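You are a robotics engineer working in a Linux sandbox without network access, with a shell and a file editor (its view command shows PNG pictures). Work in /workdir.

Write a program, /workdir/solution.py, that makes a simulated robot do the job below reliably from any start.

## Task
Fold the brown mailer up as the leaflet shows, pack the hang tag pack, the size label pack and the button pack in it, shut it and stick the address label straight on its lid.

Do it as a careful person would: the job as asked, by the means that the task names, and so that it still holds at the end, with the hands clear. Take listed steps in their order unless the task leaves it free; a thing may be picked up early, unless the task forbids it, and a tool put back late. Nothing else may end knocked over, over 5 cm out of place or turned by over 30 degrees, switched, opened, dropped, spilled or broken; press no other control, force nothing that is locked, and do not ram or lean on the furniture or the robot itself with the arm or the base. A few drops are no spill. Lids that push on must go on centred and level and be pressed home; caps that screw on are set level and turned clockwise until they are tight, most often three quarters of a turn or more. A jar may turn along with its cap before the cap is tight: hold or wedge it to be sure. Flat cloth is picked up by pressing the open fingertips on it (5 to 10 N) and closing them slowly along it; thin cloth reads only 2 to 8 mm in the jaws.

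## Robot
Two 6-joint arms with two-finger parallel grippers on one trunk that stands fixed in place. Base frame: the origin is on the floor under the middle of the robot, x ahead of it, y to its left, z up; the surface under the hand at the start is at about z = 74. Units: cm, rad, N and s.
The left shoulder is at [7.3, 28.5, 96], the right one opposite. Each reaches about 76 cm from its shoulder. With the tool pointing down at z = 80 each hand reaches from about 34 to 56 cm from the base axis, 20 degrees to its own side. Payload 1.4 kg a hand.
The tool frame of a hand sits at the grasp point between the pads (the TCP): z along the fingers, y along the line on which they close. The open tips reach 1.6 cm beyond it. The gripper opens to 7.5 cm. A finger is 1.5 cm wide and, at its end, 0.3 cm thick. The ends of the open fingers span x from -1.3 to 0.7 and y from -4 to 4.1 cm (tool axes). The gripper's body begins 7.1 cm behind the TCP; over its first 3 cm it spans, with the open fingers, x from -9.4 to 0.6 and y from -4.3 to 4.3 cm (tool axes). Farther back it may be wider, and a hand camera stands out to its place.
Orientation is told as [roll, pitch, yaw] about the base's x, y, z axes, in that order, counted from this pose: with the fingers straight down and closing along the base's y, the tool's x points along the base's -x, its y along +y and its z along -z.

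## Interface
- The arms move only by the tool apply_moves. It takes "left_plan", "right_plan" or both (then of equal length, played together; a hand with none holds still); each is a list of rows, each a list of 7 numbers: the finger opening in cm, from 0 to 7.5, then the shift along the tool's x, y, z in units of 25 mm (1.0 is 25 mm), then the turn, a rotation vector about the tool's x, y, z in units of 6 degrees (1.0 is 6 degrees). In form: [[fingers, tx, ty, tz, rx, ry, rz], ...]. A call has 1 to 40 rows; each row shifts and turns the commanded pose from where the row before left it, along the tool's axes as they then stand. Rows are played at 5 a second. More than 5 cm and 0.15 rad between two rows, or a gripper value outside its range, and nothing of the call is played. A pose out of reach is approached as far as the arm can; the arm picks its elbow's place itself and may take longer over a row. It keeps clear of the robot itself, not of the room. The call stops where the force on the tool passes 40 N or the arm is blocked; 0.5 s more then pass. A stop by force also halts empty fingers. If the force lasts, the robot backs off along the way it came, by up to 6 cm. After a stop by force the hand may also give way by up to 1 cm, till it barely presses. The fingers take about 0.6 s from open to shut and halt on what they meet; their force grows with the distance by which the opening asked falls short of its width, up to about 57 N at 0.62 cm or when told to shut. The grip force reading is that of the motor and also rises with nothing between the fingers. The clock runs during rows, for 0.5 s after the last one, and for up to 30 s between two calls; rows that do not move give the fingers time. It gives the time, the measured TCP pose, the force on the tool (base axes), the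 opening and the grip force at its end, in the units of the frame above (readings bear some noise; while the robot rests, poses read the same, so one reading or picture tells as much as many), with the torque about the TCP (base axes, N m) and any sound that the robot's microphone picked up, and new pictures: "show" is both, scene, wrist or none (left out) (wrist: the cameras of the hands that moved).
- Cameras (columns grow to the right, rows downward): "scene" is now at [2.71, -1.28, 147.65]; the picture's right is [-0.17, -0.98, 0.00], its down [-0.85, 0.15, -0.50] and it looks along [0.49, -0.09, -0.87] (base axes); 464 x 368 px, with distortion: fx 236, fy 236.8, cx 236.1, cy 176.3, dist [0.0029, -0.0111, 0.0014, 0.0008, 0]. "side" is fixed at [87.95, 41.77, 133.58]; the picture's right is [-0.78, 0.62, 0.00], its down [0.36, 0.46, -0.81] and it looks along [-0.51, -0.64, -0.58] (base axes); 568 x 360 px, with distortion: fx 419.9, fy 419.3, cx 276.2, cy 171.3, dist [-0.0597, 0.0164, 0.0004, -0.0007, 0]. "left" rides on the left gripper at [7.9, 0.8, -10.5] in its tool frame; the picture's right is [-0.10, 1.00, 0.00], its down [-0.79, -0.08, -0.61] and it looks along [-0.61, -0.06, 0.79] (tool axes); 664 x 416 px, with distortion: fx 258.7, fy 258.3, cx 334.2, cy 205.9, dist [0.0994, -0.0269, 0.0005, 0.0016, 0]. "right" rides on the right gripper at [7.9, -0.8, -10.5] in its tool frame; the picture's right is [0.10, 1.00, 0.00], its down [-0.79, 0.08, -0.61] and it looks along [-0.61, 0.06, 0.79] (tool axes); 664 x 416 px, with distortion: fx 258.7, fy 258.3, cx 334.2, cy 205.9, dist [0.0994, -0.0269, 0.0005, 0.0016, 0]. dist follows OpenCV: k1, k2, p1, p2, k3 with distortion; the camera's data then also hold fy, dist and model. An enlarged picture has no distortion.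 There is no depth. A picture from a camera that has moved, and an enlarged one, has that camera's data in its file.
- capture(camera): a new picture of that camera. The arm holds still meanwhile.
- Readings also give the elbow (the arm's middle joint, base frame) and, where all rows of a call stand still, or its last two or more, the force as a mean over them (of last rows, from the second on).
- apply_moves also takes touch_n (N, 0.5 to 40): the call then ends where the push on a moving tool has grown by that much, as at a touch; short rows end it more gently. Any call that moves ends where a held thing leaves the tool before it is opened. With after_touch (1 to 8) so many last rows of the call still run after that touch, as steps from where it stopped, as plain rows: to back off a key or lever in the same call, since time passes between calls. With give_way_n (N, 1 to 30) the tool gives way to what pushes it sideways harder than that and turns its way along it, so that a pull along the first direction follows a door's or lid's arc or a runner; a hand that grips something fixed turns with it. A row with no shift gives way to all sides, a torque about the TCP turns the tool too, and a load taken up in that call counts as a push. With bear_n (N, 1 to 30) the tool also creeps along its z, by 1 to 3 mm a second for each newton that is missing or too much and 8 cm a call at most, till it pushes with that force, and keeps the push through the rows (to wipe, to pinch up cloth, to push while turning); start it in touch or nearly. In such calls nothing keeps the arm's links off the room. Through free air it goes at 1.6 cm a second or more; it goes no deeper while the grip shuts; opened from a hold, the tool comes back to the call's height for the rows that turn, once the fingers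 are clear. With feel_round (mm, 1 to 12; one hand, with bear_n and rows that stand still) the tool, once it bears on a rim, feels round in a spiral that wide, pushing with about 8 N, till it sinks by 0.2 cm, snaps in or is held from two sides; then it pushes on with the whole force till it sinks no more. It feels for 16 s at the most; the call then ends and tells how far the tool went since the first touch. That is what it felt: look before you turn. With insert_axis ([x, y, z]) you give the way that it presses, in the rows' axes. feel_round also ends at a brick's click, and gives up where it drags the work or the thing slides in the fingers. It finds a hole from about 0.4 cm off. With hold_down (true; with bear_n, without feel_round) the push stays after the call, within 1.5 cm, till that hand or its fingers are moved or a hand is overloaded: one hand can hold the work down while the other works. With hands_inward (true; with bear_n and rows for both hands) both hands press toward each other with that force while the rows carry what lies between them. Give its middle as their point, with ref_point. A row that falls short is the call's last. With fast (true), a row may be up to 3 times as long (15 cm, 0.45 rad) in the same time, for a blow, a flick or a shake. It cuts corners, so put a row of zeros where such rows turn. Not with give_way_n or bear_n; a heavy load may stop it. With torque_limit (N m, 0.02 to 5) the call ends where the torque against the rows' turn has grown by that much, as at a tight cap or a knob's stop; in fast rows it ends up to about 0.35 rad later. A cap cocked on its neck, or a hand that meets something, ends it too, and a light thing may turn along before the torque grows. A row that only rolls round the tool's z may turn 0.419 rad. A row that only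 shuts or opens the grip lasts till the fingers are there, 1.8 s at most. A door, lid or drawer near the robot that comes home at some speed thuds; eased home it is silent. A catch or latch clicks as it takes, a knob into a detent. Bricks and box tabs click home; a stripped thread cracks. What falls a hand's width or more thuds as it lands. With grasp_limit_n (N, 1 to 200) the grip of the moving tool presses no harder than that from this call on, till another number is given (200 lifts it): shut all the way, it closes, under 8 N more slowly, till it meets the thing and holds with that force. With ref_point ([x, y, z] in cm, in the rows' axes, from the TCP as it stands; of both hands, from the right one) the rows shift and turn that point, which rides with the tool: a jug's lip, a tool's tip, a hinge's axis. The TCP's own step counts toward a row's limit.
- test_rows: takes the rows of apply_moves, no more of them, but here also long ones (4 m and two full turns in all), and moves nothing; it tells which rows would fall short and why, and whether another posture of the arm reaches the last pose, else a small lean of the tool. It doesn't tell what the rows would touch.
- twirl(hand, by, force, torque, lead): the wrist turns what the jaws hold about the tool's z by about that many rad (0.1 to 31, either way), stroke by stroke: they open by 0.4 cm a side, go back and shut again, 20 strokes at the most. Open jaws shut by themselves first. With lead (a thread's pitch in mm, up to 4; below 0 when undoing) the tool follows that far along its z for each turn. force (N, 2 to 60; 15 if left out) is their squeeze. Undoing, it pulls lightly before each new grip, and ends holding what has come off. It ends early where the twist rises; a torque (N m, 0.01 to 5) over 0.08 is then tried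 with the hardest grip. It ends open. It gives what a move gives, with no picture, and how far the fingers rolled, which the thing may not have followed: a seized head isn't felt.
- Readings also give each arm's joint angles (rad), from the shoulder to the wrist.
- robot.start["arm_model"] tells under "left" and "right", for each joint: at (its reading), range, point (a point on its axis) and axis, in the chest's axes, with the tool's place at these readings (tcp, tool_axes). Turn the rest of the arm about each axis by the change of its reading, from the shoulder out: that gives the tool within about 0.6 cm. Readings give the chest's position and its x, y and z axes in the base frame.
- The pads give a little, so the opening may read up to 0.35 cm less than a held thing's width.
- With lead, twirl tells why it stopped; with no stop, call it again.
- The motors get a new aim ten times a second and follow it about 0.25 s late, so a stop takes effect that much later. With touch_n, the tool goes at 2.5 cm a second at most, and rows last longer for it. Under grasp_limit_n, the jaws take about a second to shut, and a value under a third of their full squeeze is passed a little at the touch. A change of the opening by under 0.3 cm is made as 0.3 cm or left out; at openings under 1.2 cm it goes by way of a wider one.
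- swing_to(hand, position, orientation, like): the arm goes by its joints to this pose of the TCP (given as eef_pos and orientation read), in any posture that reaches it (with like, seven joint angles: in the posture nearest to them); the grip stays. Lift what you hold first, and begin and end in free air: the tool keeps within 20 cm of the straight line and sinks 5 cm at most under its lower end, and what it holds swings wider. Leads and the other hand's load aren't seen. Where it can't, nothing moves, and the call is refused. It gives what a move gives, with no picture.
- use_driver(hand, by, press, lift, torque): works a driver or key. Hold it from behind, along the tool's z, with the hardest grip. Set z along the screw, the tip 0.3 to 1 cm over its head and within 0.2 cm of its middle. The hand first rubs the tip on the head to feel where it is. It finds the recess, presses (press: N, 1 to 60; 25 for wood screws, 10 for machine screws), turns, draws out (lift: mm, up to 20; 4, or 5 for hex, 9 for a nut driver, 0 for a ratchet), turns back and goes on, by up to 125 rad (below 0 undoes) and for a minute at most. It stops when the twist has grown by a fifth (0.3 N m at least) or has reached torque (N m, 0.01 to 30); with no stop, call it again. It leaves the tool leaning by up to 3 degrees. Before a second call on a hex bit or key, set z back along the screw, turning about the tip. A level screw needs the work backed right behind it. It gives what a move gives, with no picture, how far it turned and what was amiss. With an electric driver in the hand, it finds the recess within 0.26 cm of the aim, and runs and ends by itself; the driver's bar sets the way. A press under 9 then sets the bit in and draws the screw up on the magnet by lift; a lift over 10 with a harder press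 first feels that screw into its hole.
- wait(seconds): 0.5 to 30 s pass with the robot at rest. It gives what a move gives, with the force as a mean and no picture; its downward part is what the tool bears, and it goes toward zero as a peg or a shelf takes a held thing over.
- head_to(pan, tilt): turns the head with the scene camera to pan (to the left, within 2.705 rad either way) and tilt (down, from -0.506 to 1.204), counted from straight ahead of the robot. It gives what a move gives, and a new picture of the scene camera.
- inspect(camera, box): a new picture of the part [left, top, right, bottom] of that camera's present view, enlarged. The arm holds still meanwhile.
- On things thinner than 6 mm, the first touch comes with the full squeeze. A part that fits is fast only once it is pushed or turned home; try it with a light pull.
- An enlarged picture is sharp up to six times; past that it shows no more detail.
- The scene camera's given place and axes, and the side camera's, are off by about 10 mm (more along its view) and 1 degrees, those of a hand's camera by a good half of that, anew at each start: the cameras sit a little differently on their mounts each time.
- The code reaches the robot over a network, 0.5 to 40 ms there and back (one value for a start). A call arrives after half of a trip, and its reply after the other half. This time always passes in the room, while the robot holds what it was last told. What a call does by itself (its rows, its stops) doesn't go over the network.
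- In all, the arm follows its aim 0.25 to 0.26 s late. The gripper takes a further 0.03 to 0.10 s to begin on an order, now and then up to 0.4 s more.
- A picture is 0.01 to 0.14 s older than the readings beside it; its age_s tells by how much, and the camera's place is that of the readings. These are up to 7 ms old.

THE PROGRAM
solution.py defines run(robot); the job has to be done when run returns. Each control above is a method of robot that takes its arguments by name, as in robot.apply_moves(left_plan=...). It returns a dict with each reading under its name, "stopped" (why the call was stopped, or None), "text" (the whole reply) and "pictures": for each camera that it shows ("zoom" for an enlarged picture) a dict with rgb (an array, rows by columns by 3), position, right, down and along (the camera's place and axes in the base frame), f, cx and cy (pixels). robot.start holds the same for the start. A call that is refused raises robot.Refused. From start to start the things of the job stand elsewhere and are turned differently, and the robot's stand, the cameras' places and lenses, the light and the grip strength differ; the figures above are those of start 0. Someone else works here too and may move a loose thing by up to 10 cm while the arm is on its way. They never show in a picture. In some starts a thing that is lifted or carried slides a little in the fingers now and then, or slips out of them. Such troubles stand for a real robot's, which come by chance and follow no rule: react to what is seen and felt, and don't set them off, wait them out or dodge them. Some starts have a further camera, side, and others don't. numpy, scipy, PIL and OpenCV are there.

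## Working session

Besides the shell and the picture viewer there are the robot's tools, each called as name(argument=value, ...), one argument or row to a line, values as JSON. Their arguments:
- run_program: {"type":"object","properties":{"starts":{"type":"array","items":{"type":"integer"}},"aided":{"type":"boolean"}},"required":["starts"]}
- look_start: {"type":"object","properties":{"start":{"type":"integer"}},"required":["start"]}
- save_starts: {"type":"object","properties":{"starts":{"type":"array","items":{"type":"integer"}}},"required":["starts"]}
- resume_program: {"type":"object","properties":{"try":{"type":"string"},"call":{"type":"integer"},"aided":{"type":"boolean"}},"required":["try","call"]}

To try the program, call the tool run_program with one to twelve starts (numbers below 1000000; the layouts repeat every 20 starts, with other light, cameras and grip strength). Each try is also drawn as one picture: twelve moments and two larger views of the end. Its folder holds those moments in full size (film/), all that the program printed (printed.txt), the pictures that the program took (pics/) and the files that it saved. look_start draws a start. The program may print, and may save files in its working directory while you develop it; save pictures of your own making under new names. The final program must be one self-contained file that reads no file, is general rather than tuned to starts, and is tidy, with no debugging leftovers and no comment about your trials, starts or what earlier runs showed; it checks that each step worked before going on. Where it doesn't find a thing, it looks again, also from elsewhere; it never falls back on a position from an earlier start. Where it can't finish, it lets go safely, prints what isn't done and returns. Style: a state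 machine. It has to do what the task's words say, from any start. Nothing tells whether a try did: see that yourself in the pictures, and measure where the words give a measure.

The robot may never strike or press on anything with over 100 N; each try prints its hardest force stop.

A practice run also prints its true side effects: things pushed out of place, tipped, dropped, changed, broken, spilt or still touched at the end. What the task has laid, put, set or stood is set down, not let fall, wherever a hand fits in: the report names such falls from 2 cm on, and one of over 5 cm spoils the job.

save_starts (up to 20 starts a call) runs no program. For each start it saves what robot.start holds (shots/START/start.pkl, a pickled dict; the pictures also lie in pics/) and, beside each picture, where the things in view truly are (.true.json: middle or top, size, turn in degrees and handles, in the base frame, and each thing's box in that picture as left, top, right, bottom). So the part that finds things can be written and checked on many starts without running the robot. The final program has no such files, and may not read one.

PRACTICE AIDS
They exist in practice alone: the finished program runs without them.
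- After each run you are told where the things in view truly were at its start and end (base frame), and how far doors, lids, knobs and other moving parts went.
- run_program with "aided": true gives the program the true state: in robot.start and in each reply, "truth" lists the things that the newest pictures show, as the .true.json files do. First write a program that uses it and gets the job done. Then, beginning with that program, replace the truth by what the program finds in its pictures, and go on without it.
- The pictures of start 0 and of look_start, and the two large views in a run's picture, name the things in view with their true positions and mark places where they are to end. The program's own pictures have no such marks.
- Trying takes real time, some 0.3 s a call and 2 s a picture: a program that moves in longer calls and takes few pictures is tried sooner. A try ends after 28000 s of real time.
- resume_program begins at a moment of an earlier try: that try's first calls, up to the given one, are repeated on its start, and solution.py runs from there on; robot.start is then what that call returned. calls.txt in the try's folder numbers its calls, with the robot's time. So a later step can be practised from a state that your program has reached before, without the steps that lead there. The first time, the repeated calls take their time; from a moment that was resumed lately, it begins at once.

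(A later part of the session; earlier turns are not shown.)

View /workdir/v/m.png

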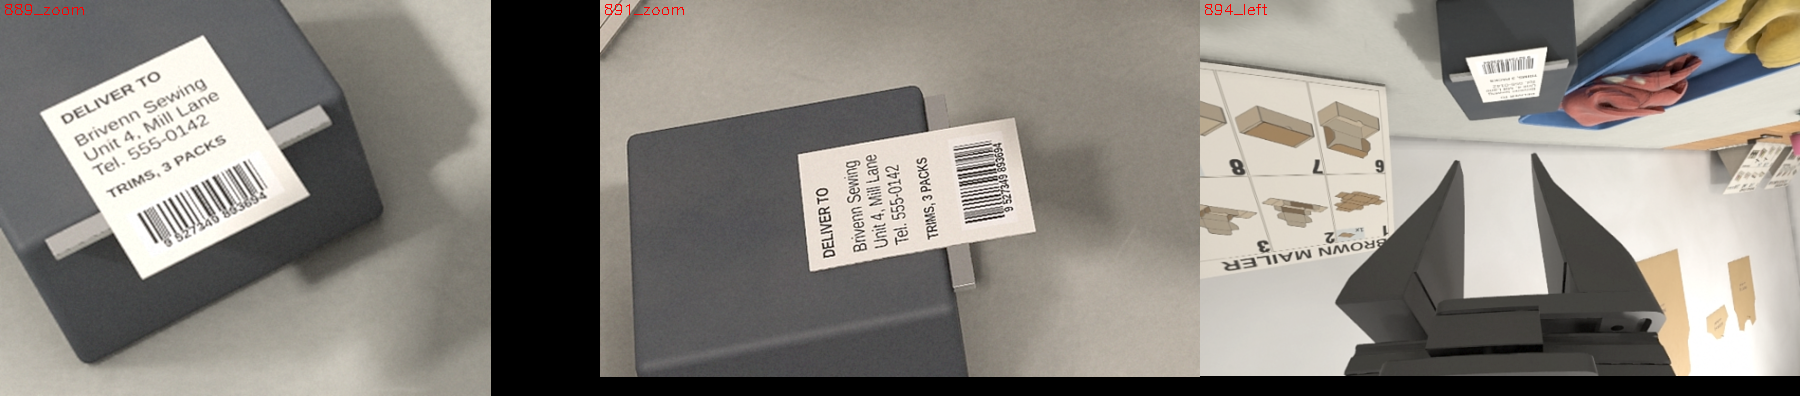

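```bash
cd /workdir && cat p2_see.py p3_job.py dev.py
```

```text
# ---------------------------------------------------------------- the mailer's shape

def both_sides(half):
    return half + [(u, -v) for u, v in half[::-1]]


def panel_table():
    """name: (parent, point on the crease, crease axis, outline), all on the flat blank."""
    notch = [(-11.85 + 1.05 * s, 1.05 * c) for c, s in map(cos_sin, (90, 60, 30, 0))]
    corner = [(26.0 + 2.45 * s, 4.8 + 2.45 * c) for c, s in map(cos_sin, (0, 22, 45, 68, 90))]
    panels = {
        "base": (None, (0, 0), (0, 1), both_sides([(-5.67, 8.83), (5.67, 8.83)])),
        "front": ("base", (-5.67, 0), (0, 1), both_sides(notch + [(-11.85, 8.5), (-5.67, 8.5)])),
        "back": ("base", (5.67, 0), (0, -1), both_sides([(5.67, 8.5), (11.97, 8.5)])),
        "lid": ("back", (11.97, 0), (0, -1), both_sides([(11.97, 7.66), (22.9, 7.66)])),
        "tuck": ("lid", (22.95, 0), (0, -1), both_sides([(22.95, 7.25)] + corner)),
    }
    ear = [(5.98, 8.5), (5.98, 13.4), (6.3, 13.65), (10.15, 13.65), (11.5, 11.3), (11.75, 8.5)]
    inner = [(5.35, 15.81), (5.1, 21.8), (4.05, 21.8), (3.9, 22.1), (2.1, 22.1), (1.9, 21.8)]
    wing = [(12.15, 7.66), (12.4, 8.6), (12.8, 9.6), (13.5, 10.6), (15.0, 12.0), (16.7, 13.0), (20.3, 13.0), (22.25, 7.66)]
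    for side, s in SIDE.items():
        for name, parent, crease, outline in (
                ("front ear", "front", 8.5, [(-u, v) for u, v in ear]),
                ("back ear", "back", 8.5, ear),
                ("outer", "base", 8.83, [(-5.8, 8.83), (-5.8, 15.1), (5.8, 15.1), (5.8, 8.83)]),
                ("top", side + " outer", 15.14, [(-5.4, 15.14), (-5.4, 15.81), (5.4, 15.81), (5.4, 15.14)]),
                ("inner", side + " top", 15.81, inner + [(-u, v) for u, v in inner[::-1]]),
                ("wing", "lid", 7.66, wing)):
            panels[f"{side} {name}"] = (parent, (0, s * crease), (s, 0), [(u, s * v) for u, v in outline])
    return panels


PANELS = panel_table()
CARD = 0.3
GRID, GRID_ORIGIN = 20, vec(22, 30)      # cells per cm, and the base's middle, in maps of the flat blank


def panel_frames(folds):
    """Each panel's turn and shift from the flat blank to where the creases' angles put it."""
    frames = {"base": (np.eye(3), np.zeros(3))}
    for name, (parent, point, axis, _) in PANELS.items():
        if parent:
            (R, t), pivot = frames[parent], vec(*point, CARD / 2)
            turn = rot(vec(*axis, 0) * np.radians(folds[name]))
            frames[name] = R @ turn, t + R @ (pivot - turn @ pivot)
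    return frames


def outline_map():
    """Signed distance from the flat blank's outline, negative inside."""
    inside = np.zeros((60 * GRID, 60 * GRID), np.uint8)
    for *_, outline in PANELS.values():
        cv2.fillPoly(inside, [np.round((np.array(outline) + GRID_ORIGIN) * GRID).astype(np.int32)], 1)
    inside = cv2.morphologyEx(inside, cv2.MORPH_CLOSE, np.ones((7, 7)))
    signed = cv2.distanceTransform(1 - inside, cv2.DIST_L2, 5) - cv2.distanceTransform(inside, cv2.DIST_L2, 5)
    return cv2.GaussianBlur(signed / GRID, (0, 0), 1)


OUTLINE = outline_map()


# ---------------------------------------------------------------- pictures

CARD_TINT = vec(0.43, 0.19)              # ln(R/B) and ln(R/G), over those of the table


def sample(image, xy):
    flat = xy.reshape(xy.shape[0], -1, 2).astype(np.float32)
    out = cv2.remap(image, flat[..., 0], flat[..., 1], cv2.INTER_LINEAR, borderMode=cv2.BORDER_REPLICATE)
    return out.reshape(xy.shape[:-1] + image.shape[2:])


class View:
    """A picture with its camera's pose, as brightness and tint relative to the table."""

    def __init__(self, picture, white=None):
        self.rgb = picture["rgb"]
        self.size = vec(self.rgb.shape[1], self.rgb.shape[0])
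        self.p = vec(*picture["position"])
        self.R = Rotation.from_matrix(np.array([picture["right"], picture["down"], picture["along"]]).T).as_matrix()
        self.focal = vec(picture["f"], picture.get("fy", picture["f"]))
        self.middle = vec(picture["cx"], picture["cy"])
        self.lens = vec(*picture.get("dist", [0] * 5))
        log = np.log(cv2.GaussianBlur(self.rgb.astype(np.float32), (0, 0), 0.8) + 4)
        self.light = log.mean(-1)
        tint = np.stack([log[..., 0] - log[..., 2], log[..., 0] - log[..., 1]], -1)
        self.white = self.table_tint(tint) if white is None else white
        self.tint = (tint - self.white).astype(np.float32)

    def table_tint(self, tint):
        spots = np.mgrid[30:60:0.5, -40:20:0.5, TABLE:TABLE + 1].reshape(3, -1).T
        pixels = self.pixels(spots[self.shows(spots)])
        light, tint = sample(self.light, pixels), sample(tint, pixels)
        tint = tint[light > np.percentile(light, 60)]
        return np.median(tint[tint[:, 0] < np.percentile(tint[:, 0], 10) + 0.15], 0)

    def pixels(self, points, pose=None):
        p, R = pose or (self.p, self.R)
        d = (points - p) @ R
        depth = np.maximum(d[..., 2], 1e-3)
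        x, y = np.clip(d[..., 0] / depth, -1.6, 1.6), np.clip(d[..., 1] / depth, -1.2, 1.2)
        k1, k2, p1, p2, k3 = self.lens
        r = x * x + y * y
        gain = 1 + r * (k1 + r * (k2 + r * k3))
        bent = [x * gain + 2 * p1 * x * y + p2 * (r + 2 * x * x), y * gain + p1 * (r + 2 * y * y) + 2 * p2 * x * y]
        return np.stack(bent, -1) * self.focal + self.middle

    def shows(self, points, border=2):
        pixels = self.pixels(points)
        return ((pixels > border) & (pixels < self.size - 1 - border)).all(-1) & ((points - self.p) @ self.R[:, 2] > 1)

    def rays(self, pixels):
        """Directions in the camera's own axes."""
        K = np.array([[self.focal[0], 0, self.middle[0]], [0, self.focal[1], self.middle[1]], [0, 0, 1]])
        flat = cv2.undistortPoints(np.asarray(pixels, float).reshape(-1, 1, 2), K, self.lens)[:, 0]
        return np.c_[flat, np.ones(len(flat))]

    def on_level(self, pixels, z):
        d = self.rays(pixels) @ self.R.T
        return self.p + d * ((z - self.p[2]) / np.minimum(d[:, 2], -0.02))[:, None]

    def brown(self):
        off = self.tint - CARD_TINT
        mask = ((off[..., 0] > -0.22) & (off[..., 0] < 0.25) & (abs(off[..., 1] - 0.42 * off[..., 0]) < 0.08)).astype(np.uint8)
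        return cv2.morphologyEx(cv2.morphologyEx(mask, cv2.MORPH_OPEN, np.ones((3, 3))), cv2.MORPH_CLOSE, np.ones((3, 3)))

    def card_rim(self):
        """Rays to where the largest stretches of card end against the table."""
        count, labels, stats, _ = cv2.connectedComponentsWithStats(self.brown())
        if count < 2:
            return np.zeros((0, 3))
        area = stats[1:, cv2.CC_STAT_AREA]
        mask = np.isin(labels, 1 + np.flatnonzero(area > 0.2 * area.max())).astype(np.uint8)
        rim = np.vstack([c[:, 0] for c in cv2.findContours(mask, cv2.RETR_EXTERNAL, cv2.CHAIN_APPROX_NONE)[0]])[::2].astype(float)
        soft = cv2.GaussianBlur(mask.astype(np.float32), (0, 0), 2)
        out = -np.stack([sample(cv2.Sobel(soft, -1, 1, 0), rim), sample(cv2.Sobel(soft, -1, 0, 1), rim)], -1)
        out /= np.linalg.norm(out, axis=1)[:, None] + 1e-9
        beyond = rim + 5 * out
        free = ((rim > 4) & (rim < self.size - 5)).all(1) & (sample(self.tint, beyond)[:, 0] < 0.15)
        free &= sample(self.light, beyond) > sample(self.light, rim - 6 * out) - 0.1
        return self.rays((rim + 0.5 * out)[free]) if free.any() else np.zeros((0, 3))


def rim_miss(rays, p, R, centre, yaw):
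    """How far rays from a camera pass the outline of a flat blank (cm, as seen from about 20 cm)."""
    B = yawed(yaw)
    d, eye = rays @ R.T @ B, (p - centre) @ B
    drop = np.minimum(d[:, 2], -0.05)
    miss = [sample(OUTLINE, ((eye + d * ((z - eye[2]) / drop)[:, None])[:, :2] + GRID_ORIGIN) * GRID) for z in (0, CARD)]
    return np.minimum(*miss) * np.maximum(0.6, 20 * drop / -eye[2]) * np.sqrt(-drop / np.linalg.norm(d, axis=1))


def finger_ends(g):
    """The two fingers' corners that stand out farthest in the hand camera's picture."""
    return np.array([(0.6, s * (g / 2 + 0.19), 1.6) for s in (1, -1)])


def find_finger_ends(views, guesses):
    """Where those corners are, in pictures whose background changes while the fingers stay."""
    red = np.percentile([v.rgb[..., 0] for v in views], 75, axis=0).astype(np.float32)
    found = []
    for x, y in np.round(guesses).astype(int):
        patch = cv2.resize(cv2.GaussianBlur(red[y - 25:y + 30, x - 30:x + 30], (0, 0), 0.5), None, fx=4, fy=4, interpolation=cv2.INTER_CUBIC)
        level = (np.percentile(patch, 4) + np.percentile(patch, 60)) / 2
        _, labels, stats, _ = cv2.connectedComponentsWithStats((patch < level).astype(np.uint8))
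        rows, columns = np.nonzero(labels == 1 + stats[1:, cv2.CC_STAT_AREA].argmax())
        found.append((vec(columns[rows <= rows.min() + 6].mean(), rows.min() - 0.5) + 0.5) / 4 - 0.5 + (x - 30, y - 25))
    return np.array(found)


def mounted(mount, errors):
    """A hand camera's true place and axes in the tool frame."""
    return mount[0] + errors[15:18], rot(errors[18:21]) @ mount[1]


def fit_arm(arm, shots, mount, width, centre, yaw):
    """An arm's errors from its camera's (view, joints) of the flat blank; also the share of rim that fits."""
    first = shots[0][0]
    ends = find_finger_ends([view for view, _ in shots], first.pixels(finger_ends(width), mount))
    rims = [(view.card_rim(), q) for view, q in shots]
    rims = [(rays, q) for rays, q in rims if len(rays) > 30]
    if len(rims) < 4:
        return arm.errors, 0.0

    def camera(q, errors):
        (p, R), (place, axes) = arm.true_pose(q, errors), mounted(mount, errors)
        return p + R @ place, R @ axes

    def linearised(errors):
        parts = [slopes(lambda x: 0.02 * (first.pixels(finger_ends(width), mounted(mount, x)) - ends).ravel(), errors, [1e-4] * 21)] * 600
        for rays, q in rims:
            parts.append(through_pose(lambda p, R: rim_miss(rays, p, R, centre, yaw), lambda x: camera(q, x), errors))
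        return np.concatenate([e for e, _ in parts]), np.vstack([J for _, J in parts])

    errors = robust_fit(linearised, Arm.USUAL, Arm.SPREAD, [3, 3, 2, 2, 1, 1, 0.5, 0.5, 0.3, 0.3, 0.2, 0.2, 0.15, 0.15], 0.6)
    return errors, np.mean([np.mean(abs(rim_miss(rays, *camera(q, errors), centre, yaw)) < 0.2) for rays, q in rims])


def search_blank(view):
    """The flat blank's rough place and turn in a head picture, and the share of it that shows."""
    cell, low = 0.5, vec(-15, -70)
    grid = np.mgrid[0:240, 0:280].transpose(1, 2, 0) * cell + low
    spots = np.dstack([grid, np.full(grid.shape[:2], TABLE)])
    seen = sample(view.brown().astype(np.float32), view.pixels(spots)) * view.shows(spots)
    patch = np.mgrid[-62:63, -62:63].transpose(1, 2, 0) * cell
    best = (-np.inf,)
    for yaw in range(-180, 180, 4):
        signed = sample(OUTLINE, (patch @ yawed(yaw)[:2, :2] + GRID_ORIGIN) * GRID)
        shape = np.where(signed < 0, 1.0, np.where(signed < 2, -1.0, 0.0)).astype(np.float32)
        score = cv2.matchTemplate(seen.astype(np.float32), shape, cv2.TM_CCORR) / (signed < 0).sum()
        at = np.unravel_index(score.argmax(), score.shape)
        best = max(best, (score.max(), yaw, *((vec(*at) + 62) * cell + low)))
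    return vec(best[2], best[3], TABLE), float(best[1]), best[0]


def head_pose(view, errors):
    return view.p + view.R @ errors[:3], view.R @ rot(errors[3:])


def fit_blank(view, centre, yaw, with_head):
    """The flat blank's exact place and turn, a correction of the head camera, and the share of rim that fits."""
    rays = view.card_rim()
    if len(rays) < 30:
        return centre, yaw, np.zeros(6), 0.0

    def camera(x):
        (p, R), B = head_pose(view, x[3:]), yawed(x[2])
        return (p - vec(x[0], x[1], TABLE)) @ B, B.T @ R

    def residual(p, R):
        return rim_miss(rays, p, R, np.zeros(3), 0.0)

    spread = np.r_[5, 5, 10, np.r_[[1.0] * 3, np.radians([1.0] * 3)] * (1 if with_head else 1e-3)]
    x = robust_fit(lambda x: through_pose(residual, camera, x), np.r_[centre[:2], yaw, np.zeros(6)], spread,
                   [2, 1, 1, 0.5, 0.3, 0.2, 0.15, 0.1, 0.1], 0.2)
    return vec(x[0], x[1], TABLE), x[2], x[3:], np.mean(abs(residual(*camera(x))) < 0.2)


# ---------------------------------------------------------------- the job

# Looks at the flat blank that calibrate the left hand: tip u, v, z, lean ahead, lean leftward, camera side.
CALIBRATION_LOOKS = [
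    (-4, -2, 14, 15, -45, 240), (0, 4, 16, -20, -45, 240), (-6, -3, 10, 0, 5, 220), (0, 4, 10, 35, 15, 220),
    (0, 9, 12, 5, -45, 150), (-4, 6, 13, 40, -20, 130), (-7, 6, 13, 15, 10, 90), (10, 7, 11, 35, -15, 70),
    (3, 9, 15, 35, -10, 60), (-1, 9, 13, 0, -30, 50)]


def tool(h, forward, inward, camera):
    """A tool attitude told for the left hand, mirrored for the right one; inward leans the tip towards the other hand."""
    s = SIDE[h]
    return ahead(forward) @ leftward(-s * inward) @ down(s * camera)


def pointing(h, compass, dip, roll):
    """The same for a tool that points to a compass direction and dips below the horizon; at roll 0 its camera is on top."""
    s = SIDE[h]
    return yawed(s * compass) @ ahead(90 - dip) @ down(s * roll)


class Job:
    def __init__(self, robot):
        self.robot = robot
        self.hands = Hands(robot)
        self.white = {}                      # each camera's tint of the table
        self.head_errors = np.zeros(6)
        self.mount = {}
        self.centre, self.yaw = None, 0.0    # the mailer's frame
        self.folds = {name: 0.0 for name in PANELS}

    # ---- frames

    def world(self, point):
        return self.centre + np.asarray(point, float) @ yawed(self.yaw).T

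    def local(self, point):
        return (point - self.centre) @ yawed(self.yaw)

    def at(self, point, R, g=None, part=TIP, push=FREE):
        """The stop that puts a part of the tool at a point, all in the mailer's frame."""
        B = yawed(self.yaw)
        return Stop(self.world(point) - B @ R @ part, B @ R, g, None if push is None else B @ push, part)

    def where(self, h, part=TIP):
        p, R = self.hands.pose(h)
        return self.local(p + R @ part)

    def on(self, panel, point, folds=None):
        """A point of the flat blank as the folds carry it, and the direction in which its panel's inner face looks."""
        R, t = panel_frames({**self.folds, **(folds or {})})[panel]
        return R @ point + t, R[:, 2]

    # ---- looking

    def head_view(self, picture):
        view = View(picture, self.white.get("scene"))
        self.white["scene"] = view.white
        view.p, view.R = head_pose(view, self.head_errors)
        return view

    def overview(self):
        self.hands.last = self.robot.head_to(pan=0.0, tilt=1.05)
        return self.head_view(self.hands.last["pictures"]["scene"])

    def close_up(self, overview, points, border=4):
        pixels = overview.pixels(np.asarray(points))
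        low, high = pixels.min(0) - border, pixels.max(0) + border
        half = max((high - low) / overview.size).clip(1 / 6, 1) * overview.size / 2
        middle = np.clip((low + high) / 2, half, overview.size - half)
        box = [int(x) for x in np.r_[middle - half, middle + half]]
        return self.head_view(self.robot.inspect(camera="scene", box=box)["pictures"]["zoom"])

    def park(self, *hs):
        """Takes hands up and out of the head camera's view of the mailer."""
        hs = hs or SIDE
        low = {h: self.hands.goal(h) for h in hs if self.hands.goal(h)[0][2] < TABLE + 14}
        if low:
            self.hands.move(step=3, **{h: Stop(vec(p[0], p[1], TABLE + 15), R) for h, (p, R) in low.items()})
        self.hands.swing(**{h: Stop(vec(28, 29 * SIDE[h], TABLE + 24), down(180)) for h in hs})

    def find_blank(self, with_head=False):
        overview = self.overview()
        self.centre, self.yaw, share = search_blank(overview)
        if share < 0.5:
            raise Trouble("the flat mailer is not in view")
        corners = [(u, v, 0) for *_, outline in PANELS.values() for u, v in outline]
        view = self.close_up(overview, self.world(corners))
        self.centre, self.yaw, errors, share = fit_blank(view, self.centre, self.yaw, with_head)
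        self.head_errors += errors
        return share

    def calibrate_hand(self, h):
        hands, shots = self.hands, []
        for u, v, z, forward, sideways, camera in CALIBRATION_LOOKS:
            R = tool(h, forward, -sideways, camera)
            hands.swing(**{h: Stop(self.centre + vec(u, v * SIDE[h], z) - R @ TIP, R, 7.5)})
            shots.append((hands.rest(h, show="wrist")["pictures"][h], hands.joints(h)))
        whites = np.array([View(picture).white for picture, _ in shots])
        self.white[h] = np.median(whites, 0)
        shots = [(View(picture, self.white[h]), q) for picture, q in shots]
        p, R = hands.reading(h)
        self.mount[h] = R.T @ (shots[-1][0].p - p), R.T @ shots[-1][0].R
        hands.arm[h].errors, share = fit_arm(hands.arm[h], shots, self.mount[h], hands.width(h), self.centre, self.yaw)
        self.park(h)
        return share

# ---------------------------------------------------------------- DEV ONLY
import pickle,base64,zlib
np.set_printoptions(precision=2,suppress=True,linewidth=200)
SHORT={'front wall':'F','back wall':'B','left front ear':'lfe','right front ear':'rfe','left back ear':'lbe','right back ear':'rbe','left outer wall':'lo','left wall top':'lt','left inner wall':'li','right outer wall':'ro','right wall top':'rt','right inner wall':'ri','lid':'lid','tuck flap':'tk','left lid wing':'lw','right lid wing':'rw'}
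class Counting:
    def __init__(s,r): s._r=r; s.n=0; s.start=r.start; s.Refused=r.Refused
    def __getattr__(s,k):
        f=getattr(s._r,k)
        def g(**kw):
            if k=='apply_moves' and globals().get('TEST'):
                s.n+=1; t=s._r.test_rows(**{a:v for a,v in kw.items() if a.endswith('_plan')})['text']
                if 'fall short' in t: print('   SHORT',s.n+1,t[t.find('(row'):][:130])
            s.n+=1; r=f(**kw)
            if r.get('stopped'): print('   STOP',s.n,r['stopped'][:260])
            for l in r.get('text','').split('\n'):
                if any(w in l.lower() for w in('sound','heard','click','thud','microph')): print('   SOUND',s.n,l[:90])
            return r
        return g
class Dev(Job):
    def __init__(s,robot):
        ck=globals().get('CKPT'); robot=Counting(robot); s.T={}; s.now={}
        if not ck: Job.__init__(s,robot); s.name=None; return
        d=pickle.loads(zlib.decompress(base64.b64decode(ck))); s.__dict__.update(d['job']); s.robot=robot; robot.n=d['n']; s.name=d['name']
        s.hands=object.__new__(Hands); s.hands.__dict__.update(d['hands']); s.hands.robot=robot; s.hands.arm={}; s.hands.clicks=0
        for h in SIDE: a=s.hands.arm[h]=object.__new__(Arm); a.__dict__.update(d['arm'][h])
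        if 'aim' in d['hands']: s.hands.want=s.hands.__dict__.pop('aim'); s.hands.give={h:np.zeros(6) for h in SIDE}
        if np.abs(vec(*robot.start['right_eef_pos'])-s.hands.last['right_eef_pos']).max()>.3 or np.abs(vec(*robot.start['left_eef_pos'])-s.hands.last['left_eef_pos']).max()>.3:
            s.hands.last=robot.start; print('resynced')
            for h in SIDE: s.hands.resync(h); s.hands.opening[h]=min(7.5,s.hands.width(h))
    def ck(s,name):
        H={k:v for k,v in s.hands.__dict__.items() if k not in('robot','arm')}; H['last']={k:v for k,v in H['last'].items() if k not in('pictures','truth')}
        d=dict(job={k:v for k,v in s.__dict__.items() if k not in('robot','hands')},hands=H,arm={h:a.__dict__ for h,a in s.hands.arm.items()},n=s.robot.n,name=name)
        open(f'ck_{name}.txt','w').write(f"{s.robot.n} "+base64.b64encode(zlib.compress(pickle.dumps(d))).decode())
    def tr(s,tag='',cams=('scene','side'),use=False):
        T={}
        for c in cams: T.update({t['name'].replace('brown mailer ',''):t for t in s.robot.capture(camera=c).get('truth',[])})
        s.T=T; s.now.update({v:T[k]['now'] for k,v in SHORT.items() if k in T}); t=T.get('brown mailer')
        print('>>',tag,(t['centre'],t['yaw']+90,t['tilt']) if t else '?',' '.join(f"{v}={T[k]['now']:.0f}" for k,v in SHORT.items() if k in T and abs(T[k]['now'])>0.6))
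        if use:
            for k in SHORT:
                if k in T: s.folds[k.replace(' wall top',' top').replace(' wall','').replace(' flap','').replace('lid wing','wing')]=T[k]['now']
        if t and use:
            if not hasattr(s,'gauge'): s.gauge=s.centre-vec(*t['centre'][:2],74),s.yaw-t['yaw']-90
            s.centre=vec(*t['centre'][:2],74)+s.gauge[0]; s.yaw=t['yaw']+90+s.gauge[1]
    def st(s,tag,*hs,part=TIP):
        for h in hs or SIDE:
            p,R=s.hands.pose(h); c,Rc=s.hands.goal(h); B=yawed(s.yaw)
            print(tag,h[0],'tip',s.where(h,part),'e',(p+R@part-c-Rc@part)@B,'er %.0f'%np.degrees(np.linalg.norm(rotvec(R@Rc.T))),'f',(s.hands.force(h)@B).round(1),'read',(vec(*s.hands.last[h+'_contact_force'])@B).round(0),'g',s.hands.width(h))
    def zoom(s,cam='side',p=(0,0,5),rad=14):
        v=View(s.robot.capture(camera=cam)['pictures'][cam],vec(0,0)); P=s.world(p); x,y=v.pixels(P); r=v.focal[0]*rad/np.linalg.norm(P-v.p); rx=r*v.size[0]/v.size[1]
        s.robot.inspect(camera=cam,box=[int(max(0,x-rx)),int(max(0,y-r)),int(min(v.size[0],x+rx)),int(min(v.size[1],y+r))])
    def go(s,h,*a,step=2,options=None,**k): return s.hands.move(step=step,options=options,**{h:s.at(*a,**k)})
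    def way(s,h,pts,R,g=None,part=TIP,push=FREE,**k): return s.hands.move(**k,**{h:[s.at(p,R,g,part,push) for p in pts]})
```

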